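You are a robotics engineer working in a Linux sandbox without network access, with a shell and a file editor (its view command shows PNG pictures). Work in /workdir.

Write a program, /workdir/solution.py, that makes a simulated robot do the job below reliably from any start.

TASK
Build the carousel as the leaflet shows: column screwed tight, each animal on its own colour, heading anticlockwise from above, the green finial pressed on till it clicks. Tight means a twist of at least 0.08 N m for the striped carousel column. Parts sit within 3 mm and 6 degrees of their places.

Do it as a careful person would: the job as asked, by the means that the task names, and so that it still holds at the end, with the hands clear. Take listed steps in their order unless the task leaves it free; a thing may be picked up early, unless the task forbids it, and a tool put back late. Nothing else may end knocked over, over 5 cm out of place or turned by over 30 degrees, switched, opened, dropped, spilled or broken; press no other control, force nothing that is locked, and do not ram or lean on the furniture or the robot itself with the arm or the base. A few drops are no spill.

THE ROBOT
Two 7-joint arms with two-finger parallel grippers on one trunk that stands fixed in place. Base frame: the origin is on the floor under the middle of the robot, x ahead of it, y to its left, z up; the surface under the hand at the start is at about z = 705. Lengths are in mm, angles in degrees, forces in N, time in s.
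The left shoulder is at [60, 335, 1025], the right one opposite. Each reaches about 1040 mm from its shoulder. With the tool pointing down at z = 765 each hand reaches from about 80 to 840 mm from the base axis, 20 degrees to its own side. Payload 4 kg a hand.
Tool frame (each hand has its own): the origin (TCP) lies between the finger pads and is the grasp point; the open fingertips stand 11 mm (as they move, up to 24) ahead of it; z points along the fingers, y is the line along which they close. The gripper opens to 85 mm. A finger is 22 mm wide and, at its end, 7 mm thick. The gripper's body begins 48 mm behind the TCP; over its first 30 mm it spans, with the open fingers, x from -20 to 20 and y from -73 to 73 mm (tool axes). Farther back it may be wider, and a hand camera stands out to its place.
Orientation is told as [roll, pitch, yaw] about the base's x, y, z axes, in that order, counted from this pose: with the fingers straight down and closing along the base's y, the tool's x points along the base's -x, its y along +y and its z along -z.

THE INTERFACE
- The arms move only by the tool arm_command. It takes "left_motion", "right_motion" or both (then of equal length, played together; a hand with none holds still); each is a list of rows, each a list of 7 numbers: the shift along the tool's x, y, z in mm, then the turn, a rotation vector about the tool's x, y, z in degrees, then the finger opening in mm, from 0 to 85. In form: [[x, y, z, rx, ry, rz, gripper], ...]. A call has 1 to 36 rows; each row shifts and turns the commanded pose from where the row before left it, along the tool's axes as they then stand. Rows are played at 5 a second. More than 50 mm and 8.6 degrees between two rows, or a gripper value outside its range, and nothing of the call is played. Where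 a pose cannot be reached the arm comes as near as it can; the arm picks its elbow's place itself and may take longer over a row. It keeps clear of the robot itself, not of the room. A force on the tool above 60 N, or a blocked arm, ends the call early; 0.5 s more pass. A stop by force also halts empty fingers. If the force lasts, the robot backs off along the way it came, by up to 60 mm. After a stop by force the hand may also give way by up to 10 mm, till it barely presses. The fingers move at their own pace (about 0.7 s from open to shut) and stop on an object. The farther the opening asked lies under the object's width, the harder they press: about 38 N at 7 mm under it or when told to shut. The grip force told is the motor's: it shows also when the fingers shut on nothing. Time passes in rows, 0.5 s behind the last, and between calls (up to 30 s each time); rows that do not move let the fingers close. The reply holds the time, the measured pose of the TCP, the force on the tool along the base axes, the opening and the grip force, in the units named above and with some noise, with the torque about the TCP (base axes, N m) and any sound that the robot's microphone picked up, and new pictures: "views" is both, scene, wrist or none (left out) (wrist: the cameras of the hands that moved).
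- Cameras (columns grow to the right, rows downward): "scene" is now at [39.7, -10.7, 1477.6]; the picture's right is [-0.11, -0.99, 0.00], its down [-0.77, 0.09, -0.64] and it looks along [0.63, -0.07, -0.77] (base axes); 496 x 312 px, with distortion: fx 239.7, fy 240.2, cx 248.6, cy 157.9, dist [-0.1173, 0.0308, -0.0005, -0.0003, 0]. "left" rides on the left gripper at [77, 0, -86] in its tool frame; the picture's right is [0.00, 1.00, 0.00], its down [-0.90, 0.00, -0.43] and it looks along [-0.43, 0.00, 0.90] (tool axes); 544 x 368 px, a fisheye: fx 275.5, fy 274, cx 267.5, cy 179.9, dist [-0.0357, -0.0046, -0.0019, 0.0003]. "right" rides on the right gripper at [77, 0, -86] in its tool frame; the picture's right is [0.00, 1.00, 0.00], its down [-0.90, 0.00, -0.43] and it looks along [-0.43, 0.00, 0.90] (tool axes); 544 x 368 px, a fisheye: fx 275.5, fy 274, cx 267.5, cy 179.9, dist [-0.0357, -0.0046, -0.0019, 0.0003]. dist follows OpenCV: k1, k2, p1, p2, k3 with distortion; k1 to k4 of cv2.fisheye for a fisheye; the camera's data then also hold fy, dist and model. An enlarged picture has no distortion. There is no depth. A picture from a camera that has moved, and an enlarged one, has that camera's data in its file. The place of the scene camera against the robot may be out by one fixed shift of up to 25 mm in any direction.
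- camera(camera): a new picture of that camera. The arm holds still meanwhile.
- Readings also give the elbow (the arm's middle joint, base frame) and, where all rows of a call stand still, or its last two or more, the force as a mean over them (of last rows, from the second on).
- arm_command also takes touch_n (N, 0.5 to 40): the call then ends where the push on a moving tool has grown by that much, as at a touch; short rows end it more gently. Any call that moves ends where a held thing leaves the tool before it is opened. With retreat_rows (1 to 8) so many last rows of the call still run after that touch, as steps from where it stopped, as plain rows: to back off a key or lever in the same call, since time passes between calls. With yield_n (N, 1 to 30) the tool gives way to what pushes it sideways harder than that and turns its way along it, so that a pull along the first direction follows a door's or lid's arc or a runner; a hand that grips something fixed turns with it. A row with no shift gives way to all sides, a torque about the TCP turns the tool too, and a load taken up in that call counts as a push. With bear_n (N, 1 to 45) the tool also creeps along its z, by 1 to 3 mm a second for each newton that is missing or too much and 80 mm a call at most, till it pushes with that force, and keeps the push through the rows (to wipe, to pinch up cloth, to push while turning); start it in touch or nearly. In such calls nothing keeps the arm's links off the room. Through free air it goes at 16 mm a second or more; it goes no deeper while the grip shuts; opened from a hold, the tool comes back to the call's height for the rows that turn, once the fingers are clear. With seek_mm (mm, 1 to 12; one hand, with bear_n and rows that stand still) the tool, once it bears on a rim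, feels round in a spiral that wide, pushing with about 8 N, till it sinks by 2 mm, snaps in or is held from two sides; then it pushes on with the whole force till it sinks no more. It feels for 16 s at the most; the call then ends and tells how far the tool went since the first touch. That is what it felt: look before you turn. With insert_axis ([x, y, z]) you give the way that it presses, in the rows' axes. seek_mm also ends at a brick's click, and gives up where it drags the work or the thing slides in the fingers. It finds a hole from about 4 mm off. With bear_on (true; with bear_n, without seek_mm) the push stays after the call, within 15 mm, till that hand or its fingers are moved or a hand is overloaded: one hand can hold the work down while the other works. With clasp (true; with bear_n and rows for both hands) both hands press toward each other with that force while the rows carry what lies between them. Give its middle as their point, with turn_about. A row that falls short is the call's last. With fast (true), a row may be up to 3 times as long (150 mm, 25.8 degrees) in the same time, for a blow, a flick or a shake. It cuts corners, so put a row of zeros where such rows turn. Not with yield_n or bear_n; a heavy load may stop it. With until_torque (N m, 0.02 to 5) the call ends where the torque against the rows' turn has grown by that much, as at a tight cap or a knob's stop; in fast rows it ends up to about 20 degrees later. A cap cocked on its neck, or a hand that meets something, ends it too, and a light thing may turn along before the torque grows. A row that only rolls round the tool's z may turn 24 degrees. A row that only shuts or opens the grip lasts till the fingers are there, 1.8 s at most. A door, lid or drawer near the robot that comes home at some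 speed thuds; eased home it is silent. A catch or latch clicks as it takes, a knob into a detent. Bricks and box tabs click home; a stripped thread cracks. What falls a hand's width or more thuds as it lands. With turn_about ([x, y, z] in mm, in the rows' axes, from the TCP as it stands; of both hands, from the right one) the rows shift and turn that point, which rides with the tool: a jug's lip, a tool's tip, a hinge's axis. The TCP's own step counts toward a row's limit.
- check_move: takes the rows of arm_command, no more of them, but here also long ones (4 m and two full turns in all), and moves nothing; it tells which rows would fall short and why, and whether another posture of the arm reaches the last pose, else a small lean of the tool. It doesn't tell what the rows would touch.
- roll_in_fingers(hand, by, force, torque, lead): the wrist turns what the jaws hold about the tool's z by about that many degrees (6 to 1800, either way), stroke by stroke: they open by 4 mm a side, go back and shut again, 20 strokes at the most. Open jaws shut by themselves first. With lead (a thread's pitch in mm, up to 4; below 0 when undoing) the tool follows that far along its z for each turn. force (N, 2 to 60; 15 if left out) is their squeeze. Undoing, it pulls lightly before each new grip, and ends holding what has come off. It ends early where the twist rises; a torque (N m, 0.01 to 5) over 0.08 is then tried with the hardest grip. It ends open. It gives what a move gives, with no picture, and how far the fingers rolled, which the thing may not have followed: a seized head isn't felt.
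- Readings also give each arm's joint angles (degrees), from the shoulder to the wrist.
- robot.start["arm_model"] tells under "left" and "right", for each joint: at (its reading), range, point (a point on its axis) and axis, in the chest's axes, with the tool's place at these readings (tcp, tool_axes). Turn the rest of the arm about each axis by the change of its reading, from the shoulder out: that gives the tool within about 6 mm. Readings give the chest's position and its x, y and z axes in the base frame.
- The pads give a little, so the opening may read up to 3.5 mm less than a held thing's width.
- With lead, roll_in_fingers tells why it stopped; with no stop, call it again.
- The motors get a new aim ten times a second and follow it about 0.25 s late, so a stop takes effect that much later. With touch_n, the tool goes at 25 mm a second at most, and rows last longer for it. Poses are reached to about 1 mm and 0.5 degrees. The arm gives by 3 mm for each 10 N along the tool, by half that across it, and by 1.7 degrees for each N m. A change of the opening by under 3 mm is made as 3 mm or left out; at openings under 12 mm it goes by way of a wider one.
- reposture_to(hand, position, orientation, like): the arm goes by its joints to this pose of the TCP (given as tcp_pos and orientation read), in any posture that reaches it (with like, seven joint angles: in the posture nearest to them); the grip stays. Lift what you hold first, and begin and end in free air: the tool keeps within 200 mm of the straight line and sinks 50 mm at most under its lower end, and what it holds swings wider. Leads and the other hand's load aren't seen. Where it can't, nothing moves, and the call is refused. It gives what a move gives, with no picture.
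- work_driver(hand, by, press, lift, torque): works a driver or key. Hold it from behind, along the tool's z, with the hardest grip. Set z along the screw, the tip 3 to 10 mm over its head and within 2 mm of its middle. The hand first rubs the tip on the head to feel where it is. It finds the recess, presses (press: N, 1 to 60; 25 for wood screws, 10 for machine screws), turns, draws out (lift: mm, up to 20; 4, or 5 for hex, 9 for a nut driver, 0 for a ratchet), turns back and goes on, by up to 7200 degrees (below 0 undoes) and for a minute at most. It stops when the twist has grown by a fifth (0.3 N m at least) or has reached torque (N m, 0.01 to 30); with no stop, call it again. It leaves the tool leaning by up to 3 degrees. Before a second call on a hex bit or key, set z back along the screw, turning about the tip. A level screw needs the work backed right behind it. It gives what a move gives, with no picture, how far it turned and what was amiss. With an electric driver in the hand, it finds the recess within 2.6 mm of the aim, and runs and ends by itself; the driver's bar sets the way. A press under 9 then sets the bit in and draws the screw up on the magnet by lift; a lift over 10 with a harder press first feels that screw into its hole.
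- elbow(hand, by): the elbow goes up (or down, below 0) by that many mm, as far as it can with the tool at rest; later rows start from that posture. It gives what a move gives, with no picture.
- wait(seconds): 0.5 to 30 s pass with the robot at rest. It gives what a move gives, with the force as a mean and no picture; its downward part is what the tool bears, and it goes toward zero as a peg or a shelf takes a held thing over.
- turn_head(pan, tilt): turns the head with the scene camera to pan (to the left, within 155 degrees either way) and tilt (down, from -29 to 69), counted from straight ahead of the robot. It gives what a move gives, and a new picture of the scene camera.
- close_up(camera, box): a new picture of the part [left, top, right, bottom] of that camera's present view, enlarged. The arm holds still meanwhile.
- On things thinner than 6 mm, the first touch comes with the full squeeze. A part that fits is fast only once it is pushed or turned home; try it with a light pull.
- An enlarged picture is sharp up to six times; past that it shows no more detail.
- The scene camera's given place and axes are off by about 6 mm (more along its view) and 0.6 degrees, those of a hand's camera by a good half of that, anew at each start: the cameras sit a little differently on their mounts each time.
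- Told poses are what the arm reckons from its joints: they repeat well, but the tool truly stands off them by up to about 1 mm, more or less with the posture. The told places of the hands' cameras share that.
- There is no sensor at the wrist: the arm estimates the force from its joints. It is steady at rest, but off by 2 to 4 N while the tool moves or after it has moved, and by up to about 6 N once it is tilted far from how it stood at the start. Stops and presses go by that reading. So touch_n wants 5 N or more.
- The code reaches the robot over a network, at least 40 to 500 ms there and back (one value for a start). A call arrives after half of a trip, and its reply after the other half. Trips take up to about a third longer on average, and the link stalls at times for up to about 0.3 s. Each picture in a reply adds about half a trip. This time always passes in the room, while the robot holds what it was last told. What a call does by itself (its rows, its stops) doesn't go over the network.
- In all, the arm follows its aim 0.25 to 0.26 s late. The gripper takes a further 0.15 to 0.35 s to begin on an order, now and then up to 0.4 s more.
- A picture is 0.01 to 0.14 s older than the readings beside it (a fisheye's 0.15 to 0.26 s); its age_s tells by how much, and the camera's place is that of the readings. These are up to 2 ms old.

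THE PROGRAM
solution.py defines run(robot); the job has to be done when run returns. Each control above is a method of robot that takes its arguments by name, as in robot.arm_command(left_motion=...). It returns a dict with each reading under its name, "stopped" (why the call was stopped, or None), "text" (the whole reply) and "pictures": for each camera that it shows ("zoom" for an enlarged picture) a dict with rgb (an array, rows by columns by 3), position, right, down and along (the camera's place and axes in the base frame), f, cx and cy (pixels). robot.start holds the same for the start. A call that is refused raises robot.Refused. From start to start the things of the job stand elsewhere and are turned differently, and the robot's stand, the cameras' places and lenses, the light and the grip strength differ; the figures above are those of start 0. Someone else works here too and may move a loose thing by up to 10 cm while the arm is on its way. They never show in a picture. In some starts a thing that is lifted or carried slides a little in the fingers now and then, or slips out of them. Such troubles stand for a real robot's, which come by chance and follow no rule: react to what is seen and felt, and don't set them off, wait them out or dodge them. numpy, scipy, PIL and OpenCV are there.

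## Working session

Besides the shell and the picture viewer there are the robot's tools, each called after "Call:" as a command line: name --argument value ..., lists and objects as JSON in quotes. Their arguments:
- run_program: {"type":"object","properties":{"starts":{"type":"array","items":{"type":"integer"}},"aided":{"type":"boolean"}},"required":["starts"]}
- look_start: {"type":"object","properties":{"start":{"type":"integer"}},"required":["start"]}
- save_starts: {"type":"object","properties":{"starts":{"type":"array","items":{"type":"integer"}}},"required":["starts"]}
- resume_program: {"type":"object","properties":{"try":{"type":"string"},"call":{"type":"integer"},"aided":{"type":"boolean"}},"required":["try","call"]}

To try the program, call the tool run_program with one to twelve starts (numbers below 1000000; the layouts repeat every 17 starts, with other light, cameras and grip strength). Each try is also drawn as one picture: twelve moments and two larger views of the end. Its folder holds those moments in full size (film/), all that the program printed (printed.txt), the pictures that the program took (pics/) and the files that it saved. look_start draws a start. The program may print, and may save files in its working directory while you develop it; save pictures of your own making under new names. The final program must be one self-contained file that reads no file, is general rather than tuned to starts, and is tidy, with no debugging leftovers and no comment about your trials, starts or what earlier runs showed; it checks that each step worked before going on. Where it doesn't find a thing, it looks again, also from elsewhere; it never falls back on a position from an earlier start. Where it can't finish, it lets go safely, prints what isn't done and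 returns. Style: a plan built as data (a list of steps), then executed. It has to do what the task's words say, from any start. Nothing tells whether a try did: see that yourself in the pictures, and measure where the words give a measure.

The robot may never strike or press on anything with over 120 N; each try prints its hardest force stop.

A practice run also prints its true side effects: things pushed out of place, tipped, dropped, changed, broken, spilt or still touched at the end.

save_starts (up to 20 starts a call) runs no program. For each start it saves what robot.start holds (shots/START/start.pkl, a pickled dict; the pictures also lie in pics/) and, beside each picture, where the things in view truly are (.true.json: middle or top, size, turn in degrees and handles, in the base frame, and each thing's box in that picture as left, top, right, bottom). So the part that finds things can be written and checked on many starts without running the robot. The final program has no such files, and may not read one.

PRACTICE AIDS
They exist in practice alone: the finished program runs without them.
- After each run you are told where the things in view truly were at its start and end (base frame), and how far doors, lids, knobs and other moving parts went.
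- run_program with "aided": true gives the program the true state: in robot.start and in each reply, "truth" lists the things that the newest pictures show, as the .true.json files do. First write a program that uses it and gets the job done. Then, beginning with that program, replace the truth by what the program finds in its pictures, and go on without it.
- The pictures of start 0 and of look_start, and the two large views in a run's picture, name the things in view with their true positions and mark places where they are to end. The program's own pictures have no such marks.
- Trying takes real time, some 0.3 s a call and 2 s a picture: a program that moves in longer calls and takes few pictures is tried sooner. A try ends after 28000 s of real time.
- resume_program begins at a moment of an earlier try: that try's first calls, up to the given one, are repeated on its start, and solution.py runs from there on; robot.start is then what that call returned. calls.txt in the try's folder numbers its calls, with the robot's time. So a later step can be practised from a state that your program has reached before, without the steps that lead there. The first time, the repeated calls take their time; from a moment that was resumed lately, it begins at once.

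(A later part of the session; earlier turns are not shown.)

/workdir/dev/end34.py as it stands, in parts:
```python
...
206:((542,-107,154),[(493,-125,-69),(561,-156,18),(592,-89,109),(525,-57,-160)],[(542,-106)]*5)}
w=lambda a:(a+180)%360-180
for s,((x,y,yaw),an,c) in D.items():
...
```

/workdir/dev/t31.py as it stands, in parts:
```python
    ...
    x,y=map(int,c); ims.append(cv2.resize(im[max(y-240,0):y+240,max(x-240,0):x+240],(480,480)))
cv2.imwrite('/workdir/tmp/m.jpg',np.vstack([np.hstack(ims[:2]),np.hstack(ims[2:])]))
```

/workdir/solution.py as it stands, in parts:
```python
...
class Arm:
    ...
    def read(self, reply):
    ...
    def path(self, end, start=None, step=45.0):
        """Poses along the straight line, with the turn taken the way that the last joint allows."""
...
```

Call:
run_program --starts '[207,208,209,210,211,212,213,214,215,216,217,218]'

```text
start 207: the program ran to its end; ended at 824 s after 522 calls; force stops 0; side effects: none; picture: runs/035_start207/film.png
truly, at the start (base frame, mm): carousel foot middle [671.0, 55.0, 741.0], turned 112.0 degrees; wooden spacer ring middle [718.0, 281.0, 717.0], turned -85.0 degrees; carousel platform middle [654.0, 426.0, 725.0], turned -65.0 degrees; carousel pole middle [560.0, -145.0, 761.0], turned -90.0 degrees; carousel pole middle [610.0, -145.0, 761.0], turned -90.0 degrees; carousel pole middle [660.0, -145.0, 761.0], turned -90.0 degrees; carousel pole middle [710.0, -145.0, 761.0], turned -90.0 degrees; carousel dog middle [533.0, 449.0, 732.0], turned -77.0 degrees; carousel duck middle [547.0, -234.0, 731.0], turned 85.0 degrees; carousel fish middle [547.0, 336.0, 729.0], turned -97.0 degrees; carousel rabbit middle [536.0, -321.0, 733.0], turned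 154.0 degrees; carousel canopy middle [661.0, -284.0, 730.0], turned 175.0 degrees; striped carousel column middle [638.0, 274.0, 765.0], turned -85.0 degrees; carousel finial middle [564.0, 259.0, 724.0], turned -85.0 degrees; wooden play tray middle [629.0, 373.0, 712.0], turned -85.0 degrees; wooden play tray middle [635.0, -250.0, 718.0], turned -90.0 degrees
truly, at the end (base frame, mm): carousel foot middle [673.0, 55.0, 741.0], turned 111.0 degrees; wooden spacer ring middle [672.0, 55.0, 731.0], turned -70.0 degrees; carousel platform middle [673.0, 55.0, 751.0], turned -138.0 degrees; carousel pole middle [670.0, 2.0, 790.0], turned -108.0 degrees; carousel pole middle [726.0, 52.0, 790.0], turned -93.0 degrees; carousel pole middle [676.0, 107.0, 790.0], turned -139.0 degrees; carousel pole middle [620.0, 57.0, 790.0], turned -80.0 degrees; carousel dog middle [671.0, 2.0, 772.0], turned -3.0 degrees; carousel duck middle [725.0, 53.0, 771.0], turned 87.0 degrees; carousel fish middle [676.0, 108.0, 769.0], turned 178.0 degrees; carousel rabbit middle [621.0, 57.0, 773.0], turned -94.0 degrees; carousel canopy middle [673.0, 55.0, 847.0], turned -138.0 degrees; striped carousel column middle [673.0, 55.0, 820.0], turned -100.0 degrees; carousel finial middle [673.0, 55.0, 880.0], turned -58.0 degrees; wooden play tray middle [629.0, 373.0, 712.0], turned -85.0 degrees
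truly, parts that move: top grey drawer slides from 0 (shut) to 296 (open) mm: 0 at the start, 0 to 0 on the way, 0 at the end; left birch drawer slides from 0 (shut) to 304 (open) mm: 0 at the start, 0 to 0 on the way, 0 at the end; middle birch drawer slides from 0 (shut) to 304 (open) mm: 0 at the start, 0 to 0 on the way, 0 at the end
Trouble with the duck on its colour: the duck is not as it was
The carousel is built.

start 208: the program ran to its end; ended at 892 s after 516 calls; force stops 0; side effects: none; picture: runs/035_start208/film.png
truly, at the start (base frame, mm): carousel foot middle [731.0, -154.0, 741.0], turned -91.0 degrees; wooden spacer ring middle [806.0, 37.0, 717.0], turned -95.0 degrees; carousel platform middle [770.0, 191.0, 725.0], turned -75.0 degrees; carousel pole middle [662.0, -337.0, 761.0], turned -88.0 degrees; carousel pole middle [712.0, -336.0, 761.0], turned -88.0 degrees; carousel pole middle [762.0, -334.0, 761.0], turned -88.0 degrees; carousel pole middle [812.0, -333.0, 761.0], turned -88.0 degrees; carousel dog middle [656.0, 237.0, 732.0], turned -87.0 degrees; carousel duck middle [652.0, -426.0, 731.0], turned 87.0 degrees; carousel fish middle [648.0, 123.0, 729.0], turned -107.0 degrees; carousel rabbit middle [656.0, -528.0, 733.0], turned -78.0 degrees; carousel canopy middle [771.0, -484.0, 730.0], turned -78.0 degrees; striped carousel column middle [726.0, 45.0, 765.0], turned -95.0 degrees; carousel finial middle [651.0, 44.0, 724.0], turned -95.0 degrees; wooden play tray middle [736.0, 145.0, 712.0], turned -95.0 degrees; wooden play tray middle [740.0, -440.0, 718.0], turned -88.0 degrees
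truly, at the end (base frame, mm): carousel foot middle [734.0, -156.0, 741.0], turned -90.0 degrees; wooden spacer ring middle [735.0, -156.0, 731.0], turned -84.0 degrees; carousel platform middle [734.0, -155.0, 751.0], turned -27.0 degrees; carousel pole middle [785.0, -139.0, 790.0], turned -27.0 degrees; carousel pole middle [718.0, -105.0, 790.0], turned -56.0 degrees; carousel pole middle [684.0, -171.0, 790.0], turned -148.0 degrees; carousel pole middle [750.0, -206.0, 790.0], turned -38.0 degrees; carousel dog middle [784.0, -138.0, 772.0], turned 109.0 degrees; carousel duck middle [717.0, -105.0, 771.0], turned -163.0 degrees; carousel fish middle [684.0, -171.0, 769.0], turned -72.0 degrees; carousel rabbit middle [750.0, -205.0, 773.0], turned 17.0 degrees; carousel canopy middle [735.0, -155.0, 847.0], turned -27.0 degrees; striped carousel column middle [734.0, -156.0, 820.0], turned -109.0 degrees; carousel finial middle [734.0, -156.0, 880.0], turned -140.0 degrees
truly, parts that move: top grey drawer slides from 0 (shut) to 296 (open) mm: 0 at the start, 0 to 0 on the way, 0 at the end; left birch drawer slides from 0 (shut) to 304 (open) mm: 0 at the start, 0 to 0 on the way, 0 at the end; middle birch drawer slides from 0 (shut) to 304 (open) mm: 0 at the start, 0 to 0 on the way, 0 at the end
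Trouble with the duck on its colour: the duck is not as it was
Trouble with the duck on its colour: the duck is not where it was
The carousel is built.

start 209: the program ran to its end; ended at 954 s after 536 calls; force stops 0; side effects: none; picture: runs/035_start209/film.png
truly, at the start (base frame, mm): carousel foot middle [638.0, -105.0, 741.0], turned 91.0 degrees; wooden spacer ring middle [723.0, 110.0, 717.0], turned -95.0 degrees; carousel platform middle [687.0, 265.0, 725.0], turned -75.0 degrees; carousel pole middle [561.0, -291.0, 761.0], turned -91.0 degrees; carousel pole middle [611.0, -292.0, 761.0], turned -91.0 degrees; carousel pole middle [661.0, -293.0, 761.0], turned -91.0 degrees; carousel pole middle [711.0, -294.0, 761.0], turned -91.0 degrees; carousel dog middle [573.0, 309.0, 732.0], turned -87.0 degrees; carousel duck middle [630.0, -327.0, 731.0], turned -166.0 degrees; carousel fish middle [565.0, 196.0, 729.0], turned -107.0 degrees; carousel rabbit middle [585.0, -565.0, 731.0], turned -157.0 degrees; carousel canopy middle [663.0, -443.0, 730.0], turned -81.0 degrees; striped carousel column middle [643.0, 118.0, 765.0], turned -95.0 degrees; carousel finial middle [568.0, 117.0, 724.0], turned -95.0 degrees; wooden play tray middle [634.0, -398.0, 718.0], turned -91.0 degrees; wooden play tray middle [652.0, 218.0, 712.0], turned -95.0 degrees
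truly, at the end (base frame, mm): carousel foot middle [639.0, -103.0, 741.0], turned 90.0 degrees; wooden spacer ring middle [640.0, -104.0, 731.0], turned -97.0 degrees; carousel platform middle [640.0, -103.0, 751.0], turned -135.0 degrees; carousel pole middle [640.0, -156.0, 790.0], turned -79.0 degrees; carousel pole middle [693.0, -104.0, 790.0], turned -45.0 degrees; carousel pole middle [640.0, -50.0, 790.0], turned -136.0 degrees; carousel pole middle [587.0, -103.0, 790.0], turned 173.0 degrees; carousel dog middle [640.0, -156.0, 772.0], turned 0.0 degrees; carousel duck middle [692.0, -103.0, 771.0], turned 90.0 degrees; carousel fish middle [639.0, -50.0, 769.0], turned -179.0 degrees; carousel rabbit middle [587.0, -103.0, 773.0], turned -91.0 degrees; carousel canopy middle [639.0, -104.0, 847.0], turned -45.0 degrees; striped carousel column middle [639.0, -103.0, 820.0], turned -112.0 degrees; carousel finial middle [639.0, -103.0, 880.0], turned -123.0 degrees; wooden play tray middle [634.0, -397.0, 718.0], turned -91.0 degrees
truly, parts that move: top grey drawer slides from 0 (shut) to 296 (open) mm: 0 at the start, 0 to 0 on the way, 0 at the end; left birch drawer slides from 0 (shut) to 304 (open) mm: 0 at the start, 0 to 0 on the way, 0 at the end; middle birch drawer slides from 0 (shut) to 304 (open) mm: 0 at the start, 0 to 0 on the way, 0 at the end
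The carousel is built.

start 210: the program ran to its end; ended at 1118 s after 535 calls; force stops 0; side effects: none; picture: runs/035_start210/film.png
truly, at the start (base frame, mm): carousel foot middle [613.0, -22.0, 741.0], turned 78.0 degrees; wooden spacer ring middle [762.0, 149.0, 717.0], turned -88.0 degrees; carousel platform middle [707.0, 297.0, 725.0], turned -68.0 degrees; carousel pole middle [611.0, -207.0, 761.0], turned -95.0 degrees; carousel pole middle [661.0, -211.0, 761.0], turned -95.0 degrees; carousel pole middle [711.0, -215.0, 761.0], turned -95.0 degrees; carousel pole middle [760.0, -219.0, 761.0], turned -95.0 degrees; carousel dog middle [588.0, 326.0, 732.0], turned -80.0 degrees; carousel duck middle [591.0, -295.0, 731.0], turned 80.0 degrees; carousel fish middle [595.0, 213.0, 729.0], turned -100.0 degrees; carousel rabbit middle [585.0, -396.0, 733.0], turned -85.0 degrees; carousel canopy middle [704.0, -365.0, 730.0], turned -85.0 degrees; striped carousel column middle [682.0, 146.0, 765.0], turned -88.0 degrees; carousel finial middle [608.0, 135.0, 724.0], turned -88.0 degrees; wooden play tray middle [677.0, -318.0, 718.0], turned -95.0 degrees; wooden play tray middle [679.0, 246.0, 712.0], turned -88.0 degrees
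truly, at the end (base frame, mm): carousel foot middle [614.0, -24.0, 741.0], turned 74.0 degrees; wooden spacer ring middle [614.0, -24.0, 731.0], turned -82.0 degrees; carousel platform middle [614.0, -24.0, 751.0], turned -157.0 degrees; carousel pole middle [593.0, -73.0, 790.0], turned -173.0 degrees; carousel pole middle [663.0, -44.0, 790.0], turned -147.0 degrees; carousel pole middle [634.0, 25.0, 790.0], turned -114.0 degrees; carousel pole middle [565.0, -4.0, 790.0], turned -137.0 degrees; carousel dog middle [594.0, -73.0, 772.0], turned -22.0 degrees; carousel duck middle [663.0, -44.0, 771.0], turned 68.0 degrees; carousel fish middle [633.0, 24.0, 769.0], turned 158.0 degrees; carousel rabbit middle [565.0, -4.0, 773.0], turned -111.0 degrees; carousel canopy middle [614.0, -24.0, 847.0], turned -68.0 degrees; striped carousel column middle [614.0, -24.0, 820.0], turned -108.0 degrees; carousel finial middle [614.0, -24.0, 880.0], turned -66.0 degrees
truly, parts that move: top grey drawer slides from 0 (shut) to 296 (open) mm: 0 at the start, 0 to 0 on the way, 0 at the end; left birch drawer slides from 0 (shut) to 304 (open) mm: 0 at the start, 0 to 0 on the way, 0 at the end; middle birch drawer slides from 0 (shut) to 304 (open) mm: 0 at the start, 0 to 0 on the way, 0 at the end
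The carousel is built.

start 211: the program ran to its end; ended at 928 s after 569 calls; force stops 0; side effects: none; picture: runs/035_start211/film.png
truly, at the start (base frame, mm): carousel foot middle [707.0, -78.0, 741.0], turned 124.0 degrees; wooden spacer ring middle [806.0, 93.0, 717.0], turned -94.0 degrees; carousel platform middle [767.0, 246.0, 725.0], turned -74.0 degrees; carousel pole middle [639.0, -281.0, 761.0], turned -86.0 degrees; carousel pole middle [689.0, -277.0, 761.0], turned -86.0 degrees; carousel pole middle [738.0, -273.0, 761.0], turned -86.0 degrees; carousel pole middle [788.0, -269.0, 761.0], turned -86.0 degrees; carousel dog middle [652.0, 288.0, 732.0], turned -86.0 degrees; carousel duck middle [633.0, -371.0, 731.0], turned 89.0 degrees; carousel fish middle [647.0, 174.0, 729.0], turned -106.0 degrees; carousel rabbit middle [700.0, -578.0, 727.0], turned 119.0 degrees; carousel canopy middle [755.0, -422.0, 730.0], turned -76.0 degrees; striped carousel column middle [726.0, 98.0, 765.0], turned -94.0 degrees; carousel finial middle [651.0, 96.0, 724.0], turned -94.0 degrees; wooden play tray middle [734.0, 198.0, 712.0], turned -94.0 degrees; wooden play tray middle [722.0, -380.0, 718.0], turned -86.0 degrees
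truly, at the end (base frame, mm): carousel foot middle [708.0, -75.0, 741.0], turned 125.0 degrees; wooden spacer ring middle [708.0, -76.0, 731.0], turned -179.0 degrees; carousel platform middle [708.0, -75.0, 751.0], turned -5.0 degrees; carousel pole middle [749.0, -41.0, 790.0], turned -5.0 degrees; carousel pole middle [674.0, -35.0, 790.0], turned -129.0 degrees; carousel pole middle [667.0, -109.0, 790.0], turned -7.0 degrees; carousel pole middle [742.0, -116.0, 790.0], turned -109.0 degrees; carousel dog middle [748.0, -40.0, 772.0], turned 130.0 degrees; carousel duck middle [673.0, -35.0, 771.0], turned -141.0 degrees; carousel fish middle [667.0, -108.0, 769.0], turned -50.0 degrees; carousel rabbit middle [742.0, -116.0, 773.0], turned 37.0 degrees; carousel canopy middle [708.0, -75.0, 847.0], turned -5.0 degrees; striped carousel column middle [708.0, -75.0, 820.0], turned -110.0 degrees; carousel finial middle [708.0, -75.0, 880.0], turned -124.0 degrees
truly, parts that move: top grey drawer slides from 0 (shut) to 296 (open) mm: 0 at the start, 0 to 0 on the way, 0 at the end; left birch drawer slides from 0 (shut) to 304 (open) mm: 0 at the start, 0 to 0 on the way, 0 at the end; middle birch drawer slides from 0 (shut) to 304 (open) mm: 0 at the start, 0 to 0 on the way, 0 at the end
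The carousel is built.

start 212: the program ran to its end; ended at 1010 s after 513 calls; force stops 0; side effects: none; picture: runs/035_start212/film.png
truly, at the start (base frame, mm): carousel foot middle [610.0, 27.0, 741.0], turned 51.0 degrees; wooden spacer ring middle [693.0, 236.0, 717.0], turned -94.0 degrees; carousel platform middle [654.0, 389.0, 725.0], turned -74.0 degrees; carousel pole middle [560.0, -145.0, 761.0], turned -90.0 degrees; carousel pole middle [610.0, -145.0, 761.0], turned -90.0 degrees; carousel pole middle [660.0, -145.0, 761.0], turned -90.0 degrees; carousel pole middle [710.0, -145.0, 761.0], turned -90.0 degrees; carousel dog middle [539.0, 432.0, 732.0], turned -86.0 degrees; carousel duck middle [535.0, -355.0, 731.0], turned 41.0 degrees; carousel fish middle [533.0, 318.0, 729.0], turned -106.0 degrees; carousel rabbit middle [547.0, -445.0, 715.0], turned 148.0 degrees; carousel canopy middle [685.0, -294.0, 730.0], turned -103.0 degrees; striped carousel column middle [613.0, 242.0, 765.0], turned -94.0 degrees; carousel finial middle [538.0, 239.0, 724.0], turned -94.0 degrees; wooden play tray middle [620.0, 341.0, 712.0], turned -94.0 degrees; wooden play tray middle [635.0, -250.0, 718.0], turned -90.0 degrees
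truly, at the end (base frame, mm): carousel foot middle [611.0, 27.0, 741.0], turned 50.0 degrees; wooden spacer ring middle [611.0, 26.0, 731.0], turned 149.0 degrees; carousel platform middle [611.0, 26.0, 751.0], turned -161.0 degrees; carousel pole middle [588.0, -21.0, 790.0], turned -120.0 degrees; carousel pole middle [659.0, 3.0, 790.0], turned -133.0 degrees; carousel pole middle [635.0, 74.0, 790.0], turned -85.0 degrees; carousel pole middle [564.0, 50.0, 790.0], turned -130.0 degrees; carousel dog middle [589.0, -22.0, 772.0], turned -26.0 degrees; carousel duck middle [660.0, 4.0, 771.0], turned 64.0 degrees; carousel fish middle [635.0, 74.0, 769.0], turned 154.0 degrees; carousel rabbit middle [564.0, 49.0, 773.0], turned -117.0 degrees; carousel canopy middle [611.0, 27.0, 847.0], turned -71.0 degrees; striped carousel column middle [611.0, 27.0, 820.0], turned -111.0 degrees; carousel finial middle [611.0, 27.0, 880.0], turned -62.0 degrees; wooden play tray middle [620.0, 341.0, 712.0], turned -94.0 degrees
truly, parts that move: top grey drawer slides from 0 (shut) to 296 (open) mm: 0 at the start, 0 to 0 on the way, 0 at the end; left birch drawer slides from 0 (shut) to 304 (open) mm: 0 at the start, 0 to 0 on the way, 0 at the end; middle birch drawer slides from 0 (shut) to 304 (open) mm: 0 at the start, 0 to 0 on the way, 0 at the end
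Trouble with the ring on the axle: the ring is not as it was
Trouble with the ring on the axle: the ring is not where it was
The carousel is built.

start 213: the program ran to its end; ended at 768 s after 501 calls; force stops 0; side effects: none; picture: runs/035_start213/film.png
truly, at the start (base frame, mm): carousel foot middle [632.0, -57.0, 741.0], turned 178.0 degrees; wooden spacer ring middle [716.0, 115.0, 717.0], turned -93.0 degrees; carousel platform middle [674.0, 268.0, 725.0], turned -73.0 degrees; carousel pole middle [560.0, -245.0, 761.0], turned -90.0 degrees; carousel pole middle [610.0, -245.0, 761.0], turned -90.0 degrees; carousel pole middle [660.0, -245.0, 761.0], turned -90.0 degrees; carousel pole middle [710.0, -245.0, 761.0], turned -90.0 degrees; carousel dog middle [558.0, 308.0, 732.0], turned -85.0 degrees; carousel duck middle [547.0, -334.0, 731.0], turned 85.0 degrees; carousel fish middle [555.0, 194.0, 729.0], turned -105.0 degrees; carousel rabbit middle [549.0, -435.0, 733.0], turned -80.0 degrees; carousel canopy middle [665.0, -395.0, 730.0], turned -80.0 degrees; striped carousel column middle [636.0, 120.0, 765.0], turned -93.0 degrees; carousel finial middle [560.0, 116.0, 724.0], turned -93.0 degrees; wooden play tray middle [635.0, -350.0, 718.0], turned -90.0 degrees; wooden play tray middle [641.0, 220.0, 712.0], turned -93.0 degrees
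truly, at the end (base frame, mm): carousel foot middle [633.0, -57.0, 741.0], turned 178.0 degrees; wooden spacer ring middle [634.0, -58.0, 731.0], turned -96.0 degrees; carousel platform middle [633.0, -58.0, 751.0], turned -166.0 degrees; carousel pole middle [606.0, -103.0, 790.0], turned 177.0 degrees; carousel pole middle [678.0, -86.0, 790.0], turned -140.0 degrees; carousel pole middle [661.0, -13.0, 790.0], turned -91.0 degrees; carousel pole middle [588.0, -30.0, 790.0], turned -72.0 degrees; carousel dog middle [607.0, -103.0, 772.0], turned -31.0 degrees; carousel duck middle [679.0, -85.0, 771.0], turned 59.0 degrees; carousel fish middle [661.0, -13.0, 769.0], turned 150.0 degrees; carousel rabbit middle [588.0, -31.0, 773.0], turned -121.0 degrees; carousel canopy middle [633.0, -58.0, 847.0], turned -77.0 degrees; striped carousel column middle [633.0, -57.0, 820.0], turned -109.0 degrees; carousel finial middle [633.0, -57.0, 880.0], turned -125.0 degrees; wooden play tray middle [635.0, -350.0, 718.0], turned -90.0 degrees
truly, parts that move: top grey drawer slides from 0 (shut) to 296 (open) mm: 0 at the start, 0 to 0 on the way, 0 at the end; left birch drawer slides from 0 (shut) to 304 (open) mm: 0 at the start, 0 to 0 on the way, 0 at the end; middle birch drawer slides from 0 (shut) to 304 (open) mm: 0 at the start, 0 to 0 on the way, 0 at the end
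The carousel is built.

start 214: the program ran to its end; ended at 1125 s after 625 calls; force stops 0; side effects: none; picture: runs/035_start214/film.png
truly, at the start (base frame, mm): carousel foot middle [654.0, -120.0, 741.0], turned -125.0 degrees; wooden spacer ring middle [801.0, 100.0, 717.0], turned -89.0 degrees; carousel platform middle [749.0, 250.0, 725.0], turned -69.0 degrees; carousel pole middle [660.0, -295.0, 761.0], turned -90.0 degrees; carousel pole middle [710.0, -295.0, 761.0], turned -90.0 degrees; carousel pole middle [760.0, -295.0, 761.0], turned -90.0 degrees; carousel pole middle [810.0, -295.0, 761.0], turned -90.0 degrees; carousel dog middle [631.0, 282.0, 732.0], turned -81.0 degrees; carousel duck middle [647.0, -384.0, 731.0], turned 85.0 degrees; carousel fish middle [635.0, 168.0, 729.0], turned -101.0 degrees; carousel rabbit middle [718.0, -583.0, 727.0], turned 11.0 degrees; carousel canopy middle [765.0, -445.0, 730.0], turned -80.0 degrees; striped carousel column middle [721.0, 99.0, 765.0], turned -89.0 degrees; carousel finial middle [646.0, 90.0, 724.0], turned -89.0 degrees; wooden play tray middle [735.0, -400.0, 718.0], turned -90.0 degrees; wooden play tray middle [720.0, 199.0, 712.0], turned -89.0 degrees
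truly, at the end (base frame, mm): carousel foot middle [655.0, -120.0, 741.0], turned -126.0 degrees; wooden spacer ring middle [655.0, -120.0, 731.0], turned 162.0 degrees; carousel platform middle [655.0, -120.0, 751.0], turned -15.0 degrees; carousel pole middle [701.0, -93.0, 790.0], turned 107.0 degrees; carousel pole middle [629.0, -74.0, 790.0], turned 14.0 degrees; carousel pole middle [610.0, -146.0, 790.0], turned 43.0 degrees; carousel pole middle [682.0, -166.0, 790.0], turned -129.0 degrees; carousel dog middle [701.0, -92.0, 772.0], turned 118.0 degrees; carousel duck middle [628.0, -75.0, 771.0], turned -151.0 degrees; carousel fish middle [609.0, -146.0, 769.0], turned -59.0 degrees; carousel rabbit middle [681.0, -165.0, 773.0], turned 28.0 degrees; carousel canopy middle [656.0, -121.0, 847.0], turned -15.0 degrees; striped carousel column middle [655.0, -120.0, 820.0], turned -106.0 degrees; carousel finial middle [655.0, -120.0, 880.0], turned -137.0 degrees
truly, parts that move: top grey drawer slides from 0 (shut) to 296 (open) mm: 0 at the start, 0 to 0 on the way, 0 at the end; left birch drawer slides from 0 (shut) to 304 (open) mm: 0 at the start, 0 to 0 on the way, 0 at the end; middle birch drawer slides from 0 (shut) to 304 (open) mm: 0 at the start, 0 to 0 on the way, 0 at the end
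Trouble with the rabbit on its colour: the rabbit can not be brought to its place in this grip
Trouble with the rabbit on its colour: the rabbit can not be brought to its place in this grip
The carousel is built.

start 215: the program ran to its end; ended at 907 s after 510 calls; force stops 0; side effects: none; picture: runs/035_start215/film.png
truly, at the start (base frame, mm): carousel foot middle [697.0, -19.0, 741.0], turned -116.0 degrees; wooden spacer ring middle [753.0, 158.0, 717.0], turned -93.0 degrees; carousel platform middle [711.0, 311.0, 725.0], turned -73.0 degrees; carousel pole middle [614.0, -172.0, 761.0], turned -93.0 degrees; carousel pole middle [664.0, -174.0, 761.0], turned -93.0 degrees; carousel pole middle [714.0, -176.0, 761.0], turned -93.0 degrees; carousel pole middle [764.0, -179.0, 761.0], turned -93.0 degrees; carousel dog middle [595.0, 351.0, 732.0], turned -85.0 degrees; carousel duck middle [585.0, -274.0, 731.0], turned 72.0 degrees; carousel fish middle [592.0, 237.0, 729.0], turned -105.0 degrees; carousel rabbit middle [669.0, -490.0, 727.0], turned 43.0 degrees; carousel canopy middle [709.0, -282.0, 730.0], turned 95.0 degrees; striped carousel column middle [673.0, 162.0, 765.0], turned -93.0 degrees; carousel finial middle [598.0, 158.0, 724.0], turned -93.0 degrees; wooden play tray middle [678.0, 262.0, 712.0], turned -93.0 degrees; wooden play tray middle [684.0, -280.0, 718.0], turned -93.0 degrees
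truly, at the end (base frame, mm): carousel foot middle [698.0, -19.0, 741.0], turned -116.0 degrees; wooden spacer ring middle [699.0, -20.0, 731.0], turned -87.0 degrees; carousel platform middle [699.0, -19.0, 751.0], turned -137.0 degrees; carousel pole middle [696.0, -72.0, 790.0], turned -156.0 degrees; carousel pole middle [752.0, -21.0, 790.0], turned 143.0 degrees; carousel pole middle [701.0, 34.0, 790.0], turned -137.0 degrees; carousel pole middle [646.0, -17.0, 790.0], turned -75.0 degrees; carousel dog middle [697.0, -72.0, 772.0], turned -2.0 degrees; carousel duck middle [751.0, -20.0, 771.0], turned 87.0 degrees; carousel fish middle [701.0, 34.0, 769.0], turned 179.0 degrees; carousel rabbit middle [646.0, -18.0, 773.0], turned -93.0 degrees; carousel canopy middle [698.0, -19.0, 847.0], turned 132.0 degrees; striped carousel column middle [698.0, -19.0, 820.0], turned -107.0 degrees; carousel finial middle [698.0, -19.0, 880.0], turned -119.0 degrees
truly, parts that move: top grey drawer slides from 0 (shut) to 296 (open) mm: 0 at the start, 0 to 0 on the way, 0 at the end; left birch drawer slides from 0 (shut) to 304 (open) mm: 0 at the start, 0 to 0 on the way, 0 at the end; middle birch drawer slides from 0 (shut) to 304 (open) mm: 0 at the start, 0 to 0 on the way, 0 at the end
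The carousel is built.

start 216: the program ran to its end; ended at 998 s after 541 calls; force stops 0; side effects: none; picture: runs/035_start216/film.png
truly, at the start (base frame, mm): carousel foot middle [598.0, -111.0, 741.0], turned 40.0 degrees; wooden spacer ring middle [695.0, 58.0, 717.0], turned -96.0 degrees; carousel platform middle [660.0, 213.0, 725.0], turned -76.0 degrees; carousel pole middle [560.0, -295.0, 761.0], turned -90.0 degrees; carousel pole middle [610.0, -295.0, 761.0], turned -90.0 degrees; carousel pole middle [660.0, -295.0, 761.0], turned -90.0 degrees; carousel pole middle [710.0, -295.0, 761.0], turned -90.0 degrees; carousel dog middle [546.0, 258.0, 732.0], turned -88.0 degrees; carousel duck middle [542.0, -335.0, 731.0], turned -1.0 degrees; carousel fish middle [538.0, 144.0, 729.0], turned -108.0 degrees; carousel rabbit middle [535.0, -520.0, 733.0], turned -105.0 degrees; carousel canopy middle [665.0, -445.0, 730.0], turned -80.0 degrees; striped carousel column middle [615.0, 66.0, 765.0], turned -96.0 degrees; carousel finial middle [540.0, 66.0, 724.0], turned -96.0 degrees; wooden play tray middle [625.0, 166.0, 712.0], turned -96.0 degrees; wooden play tray middle [635.0, -400.0, 718.0], turned -90.0 degrees
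truly, at the end (base frame, mm): carousel foot middle [600.0, -112.0, 741.0], turned 41.0 degrees; wooden spacer ring middle [600.0, -112.0, 731.0], turned -88.0 degrees; carousel platform middle [600.0, -113.0, 751.0], turned -106.0 degrees; carousel pole middle [626.0, -159.0, 790.0], turned -104.0 degrees; carousel pole middle [647.0, -87.0, 790.0], turned -71.0 degrees; carousel pole middle [574.0, -66.0, 790.0], turned 174.0 degrees; carousel pole middle [554.0, -138.0, 790.0], turned -19.0 degrees; carousel dog middle [627.0, -158.0, 772.0], turned 30.0 degrees; carousel duck middle [646.0, -86.0, 771.0], turned 120.0 degrees; carousel fish middle [575.0, -67.0, 769.0], turned -151.0 degrees; carousel rabbit middle [554.0, -138.0, 773.0], turned -60.0 degrees; carousel canopy middle [600.0, -112.0, 847.0], turned -16.0 degrees; striped carousel column middle [600.0, -112.0, 820.0], turned -108.0 degrees; carousel finial middle [600.0, -112.0, 880.0], turned -124.0 degrees; wooden play tray middle [635.0, -400.0, 718.0], turned -90.0 degrees
truly, parts that move: top grey drawer slides from 0 (shut) to 296 (open) mm: 0 at the start, 0 to 0 on the way, 0 at the end; left birch drawer slides from 0 (shut) to 304 (open) mm: 0 at the start, 0 to 0 on the way, 0 at the end; middle birch drawer slides from 0 (shut) to 304 (open) mm: 0 at the start, 0 to 0 on the way, 0 at the end
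Trouble with the duck on its colour: the duck is not as it was
Trouble with the duck on its colour: the duck is not where it was
The carousel is built.

start 217: the program ran to its end; ended at 984 s after 534 calls; force stops 0; side effects: none; picture: runs/035_start217/film.png
truly, at the start (base frame, mm): carousel foot middle [674.0, 49.0, 741.0], turned -67.0 degrees; wooden spacer ring middle [770.0, 215.0, 717.0], turned -103.0 degrees; carousel platform middle [753.0, 372.0, 725.0], turned -83.0 degrees; carousel pole middle [605.0, -159.0, 761.0], turned -88.0 degrees; carousel pole middle [655.0, -158.0, 761.0], turned -88.0 degrees; carousel pole middle [705.0, -156.0, 761.0], turned -88.0 degrees; carousel pole middle [755.0, -155.0, 761.0], turned -88.0 degrees; carousel dog middle [646.0, 431.0, 732.0], turned -95.0 degrees; carousel duck middle [595.0, -249.0, 731.0], turned 87.0 degrees; carousel fish middle [624.0, 319.0, 729.0], turned -115.0 degrees; carousel rabbit middle [602.0, -377.0, 733.0], turned 100.0 degrees; carousel canopy middle [715.0, -306.0, 730.0], turned -78.0 degrees; striped carousel column middle [692.0, 232.0, 765.0], turned -103.0 degrees; carousel finial middle [617.0, 241.0, 724.0], turned -103.0 degrees; wooden play tray middle [713.0, 330.0, 712.0], turned -103.0 degrees; wooden play tray middle [684.0, -262.0, 718.0], turned -88.0 degrees
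truly, at the end (base frame, mm): carousel foot middle [676.0, 47.0, 741.0], turned -68.0 degrees; wooden spacer ring middle [676.0, 47.0, 731.0], turned -50.0 degrees; carousel platform middle [677.0, 47.0, 751.0], turned -139.0 degrees; carousel pole middle [673.0, -6.0, 790.0], turned -79.0 degrees; carousel pole middle [730.0, 43.0, 790.0], turned 102.0 degrees; carousel pole middle [681.0, 100.0, 790.0], turned -49.0 degrees; carousel pole middle [624.0, 51.0, 790.0], turned -71.0 degrees; carousel dog middle [674.0, -6.0, 772.0], turned -4.0 degrees; carousel duck middle [730.0, 44.0, 771.0], turned 84.0 degrees; carousel fish middle [680.0, 100.0, 769.0], turned 175.0 degrees; carousel rabbit middle [624.0, 51.0, 773.0], turned -94.0 degrees; carousel canopy middle [677.0, 47.0, 847.0], turned -49.0 degrees; striped carousel column middle [676.0, 47.0, 820.0], turned -118.0 degrees; carousel finial middle [676.0, 47.0, 880.0], turned -165.0 degrees
truly, parts that move: top grey drawer slides from 0 (shut) to 296 (open) mm: 0 at the start, 0 to 0 on the way, 0 at the end; left birch drawer slides from 0 (shut) to 304 (open) mm: 0 at the start, 0 to 0 on the way, 0 at the end; middle birch drawer slides from 0 (shut) to 304 (open) mm: 0 at the start, 0 to 0 on the way, 0 at the end
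Trouble with the fish on its colour: the fish is not as it was
Trouble with the fish on its colour: the fish is not where it was
The carousel is built.

start 218: the program ran to its end; ended at 896 s after 503 calls; force stops 0; side effects: none; picture: runs/035_start218/film.png
truly, at the start (base frame, mm): carousel foot middle [517.0, -122.0, 741.0], turned 152.0 degrees; wooden spacer ring middle [642.0, 114.0, 717.0], turned -89.0 degrees; carousel platform middle [591.0, 264.0, 725.0], turned -69.0 degrees; carousel pole middle [501.0, -290.0, 761.0], turned -92.0 degrees; carousel pole middle [551.0, -291.0, 761.0], turned -92.0 degrees; carousel pole middle [601.0, -293.0, 761.0], turned -92.0 degrees; carousel pole middle [651.0, -294.0, 761.0], turned -92.0 degrees; carousel dog middle [473.0, 297.0, 732.0], turned -81.0 degrees; carousel duck middle [515.0, -572.0, 726.0], turned -73.0 degrees; carousel fish middle [477.0, 183.0, 729.0], turned -101.0 degrees; carousel rabbit middle [485.0, -480.0, 733.0], turned -82.0 degrees; carousel canopy middle [602.0, -443.0, 730.0], turned -82.0 degrees; striped carousel column middle [562.0, 114.0, 765.0], turned -89.0 degrees; carousel finial middle [488.0, 105.0, 724.0], turned -89.0 degrees; wooden play tray middle [561.0, 214.0, 712.0], turned -89.0 degrees; wooden play tray middle [573.0, -397.0, 718.0], turned -92.0 degrees
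truly, at the end (base frame, mm): carousel foot middle [520.0, -122.0, 741.0], turned 150.0 degrees; wooden spacer ring middle [520.0, -123.0, 731.0], turned -82.0 degrees; carousel platform middle [520.0, -122.0, 751.0], turned -78.0 degrees; carousel pole middle [564.0, -151.0, 790.0], turned -82.0 degrees; carousel pole middle [549.0, -78.0, 790.0], turned -50.0 degrees; carousel pole middle [475.0, -93.0, 790.0], turned -109.0 degrees; carousel pole middle [491.0, -167.0, 790.0], turned -38.0 degrees; carousel dog middle [565.0, -150.0, 772.0], turned 55.0 degrees; carousel duck middle [548.0, -77.0, 771.0], turned 146.0 degrees; carousel fish middle [476.0, -93.0, 769.0], turned -124.0 degrees; carousel rabbit middle [491.0, -166.0, 773.0], turned -34.0 degrees; carousel canopy middle [519.0, -122.0, 847.0], turned -79.0 degrees; striped carousel column middle [520.0, -122.0, 820.0], turned -105.0 degrees; carousel finial middle [520.0, -122.0, 880.0], turned -122.0 degrees; wooden play tray middle [573.0, -397.0, 718.0], turned -92.0 degrees; middle birch drawer middle [581.0, -528.0, 591.0], slid to 0.0 (shut 0.0, open 304.0)
truly, parts that move: top grey drawer slides from 0 (shut) to 296 (open) mm: 0 at the start, 0 to 0 on the way, 0 at the end; middle birch drawer slides from 0 (shut) to 304 (open) mm: 0 at the start, 0 to 0 on the way, 0 at the end; left birch drawer slides from 0 (shut) to 304 (open) mm: 0 at the start, 0 to 0 on the way, 0 at the end
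The carousel is built.
```

```bash
cd /workdir/dev; python3 - <<'E'
src=open('end34.py').read()
tail=src[src.index('w=lambda'):]
import numpy as np
D={207:((673,55,-138),[(671,2,-3),(725,53,87),(676,108,178),(621,57,-94)],[(673,55),(672,55),(673,55)]),
208:((734,-155,-27),[(784,-138,109),(717,-105,-163),(684,-171,-72),(750,-205,17)],[(734,-156),(735,-156),(735,-155)]),
209:((640,-103,-135),[(640,-156,0),(692,-103,90),(639,-50,-179),(587,-103,-91)],[(639,-103),(640,-104),(639,-104)]),
210:((614,-24,-157),[(594,-73,-22),(663,-44,68),(633,24,158),(565,-4,-111)],[(614,-24)]),
211:((708,-75,-5),[(748,-40,130),(673,-35,-141),(667,-108,-50),(742,-116,37)],[(708,-75),(708,-76)]),
212:((611,26,-161),[(589,-22,-26),(660,4,64),(635,74,154),(564,49,-117)],[(611,27),(611,26)]),
213:((633,-58,-166),[(607,-103,-31),(679,-85,59),(661,-13,150),(588,-31,-121)],[(633,-57),(634,-58),(633,-58)]),
214:((655,-120,-15),[(701,-92,118),(628,-75,-151),(609,-146,-59),(681,-165,28)],[(655,-120),(656,-121)]),
215:((699,-19,-137),[(697,-72,-2),(751,-20,87),(701,34,179),(646,-18,-93)],[(698,-19),(699,-20)]),
216:((600,-113,-106),[(627,-158,30),(646,-86,120),(575,-67,-151),(554,-138,-60)],[(600,-112)]),
217:((677,47,-139),[(674,-6,-4),(730,44,84),(680,100,175),(624,51,-94)],[(676,47),(677,47)]),
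218:((520,-122,-78),[(565,-150,55),(548,-77,146),(476,-93,-124),(491,-166,-34)],[(520,-122),(520,-123),(519,-122)])}
exec(tail)
E
cd /workdir; cmp solution.py runs/035_start214/solution.py && echo "solution.py is the tested file"; cd runs; python3 - <<'E'
import cv2,glob,os,numpy as np
fs=sorted(glob.glob('035_start214/pics/*.png'))
def pink(f):
    im=cv2.imread(f).astype(int); h,w=im.shape[:2]; c=im[h//3:2*h//3,w//3:2*w//3]
    return ((c[...,0]>c[...,1]+5)&(c[...,2]>c[...,1]+25)).mean()
ks=[k for k,f in enumerate(fs) if k>150 and pink(f)>.15]
sel=fs[ks[0]:ks[0]+32]; ims=[]
for f in sel:
    im=cv2.resize(cv2.imread(f),(170,170)); im=np.clip(im*1.3,0,255).astype(np.uint8)
    cv2.putText(im,os.path.basename(f)[:3],(2,14),0,.5,(255,255,255),1); ims.append(im)
cv2.imwrite('/workdir/tmp/m.jpg',np.vstack([np.hstack(ims[i:i+8]) for i in range(0,32,8)]))
E
```

```text
207 animal mm [0.8, 1.2, 0.2, 1.2] deg [0, 0, 1, -1] axis mm 1.0
208 animal mm [0.7, 0.7, 0.6, 0.6] deg [1, -1, 0, -1] axis mm 1.4
209 animal mm [0.0, 1.0, 1.0, 0.0] deg [0, 0, 1, -1] axis mm 1.4
210 animal mm [0.2, 0.2, 1.4, 0.2] deg [0, 0, 0, 1] axis mm 0.0
211 animal mm [1.1, 1.1, 1.1, 0.4] deg [0, -1, 0, -3] axis mm 1.0
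212 animal mm [1.3, 1.8, 0.8, 0.7] deg [0, 0, 0, -1] axis mm 1.0
213 animal mm [1.4, 0.6, 0.8, 0.5] deg [0, 0, 1, 0] axis mm 1.0
214 animal mm [1.5, 1.0, 0.5, 1.0] deg [-2, -1, 1, -2] axis mm 1.4
215 animal mm [0.2, 1.3, 0.2, 0.9] deg [0, -1, 1, -1] axis mm 1.0
216 animal mm [1.9, 1.4, 0.8, 0.8] deg [1, 1, 0, 1] axis mm 1.0
217 animal mm [0.7, 0.7, 0.7, 0.3] deg [0, -2, -1, 0] axis mm 1.0
218 animal mm [1.0, 1.0, 0.5, 0.5] deg [-2, -1, -1, -1] axis mm 1.0
solution.py is the tested file
```

View /workdir/tmp/m.jpg

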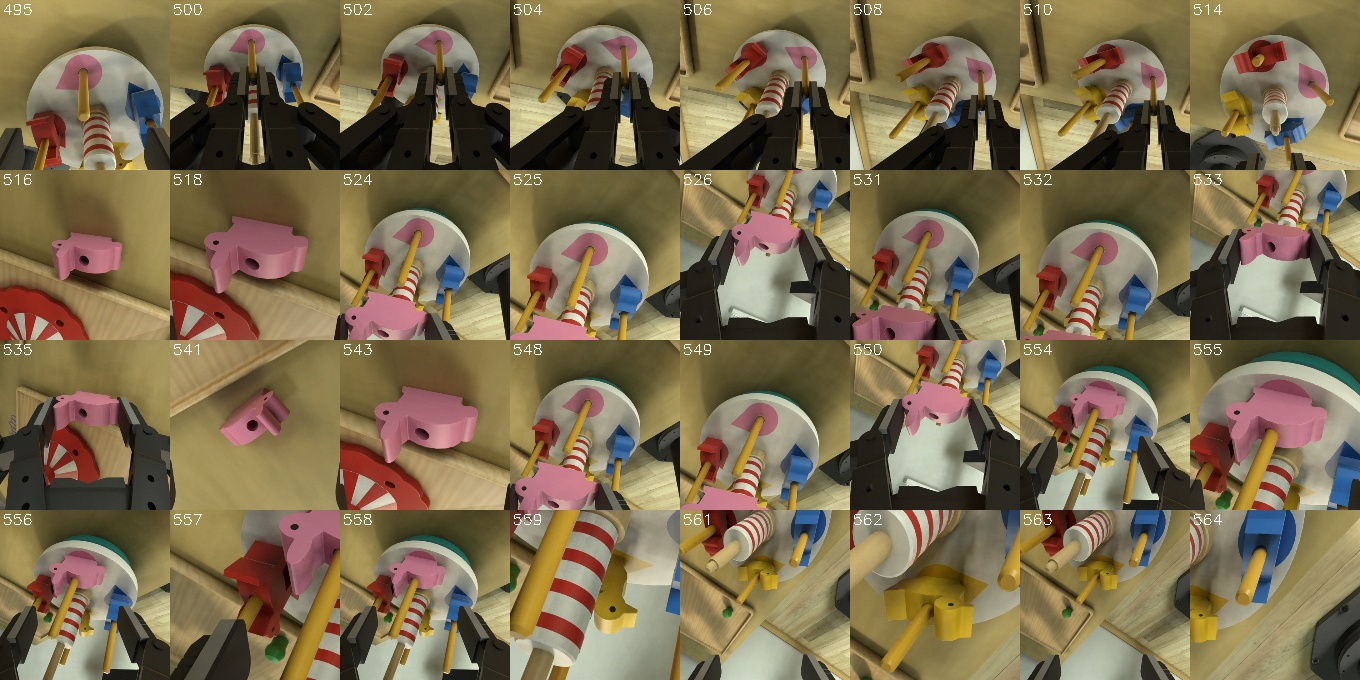

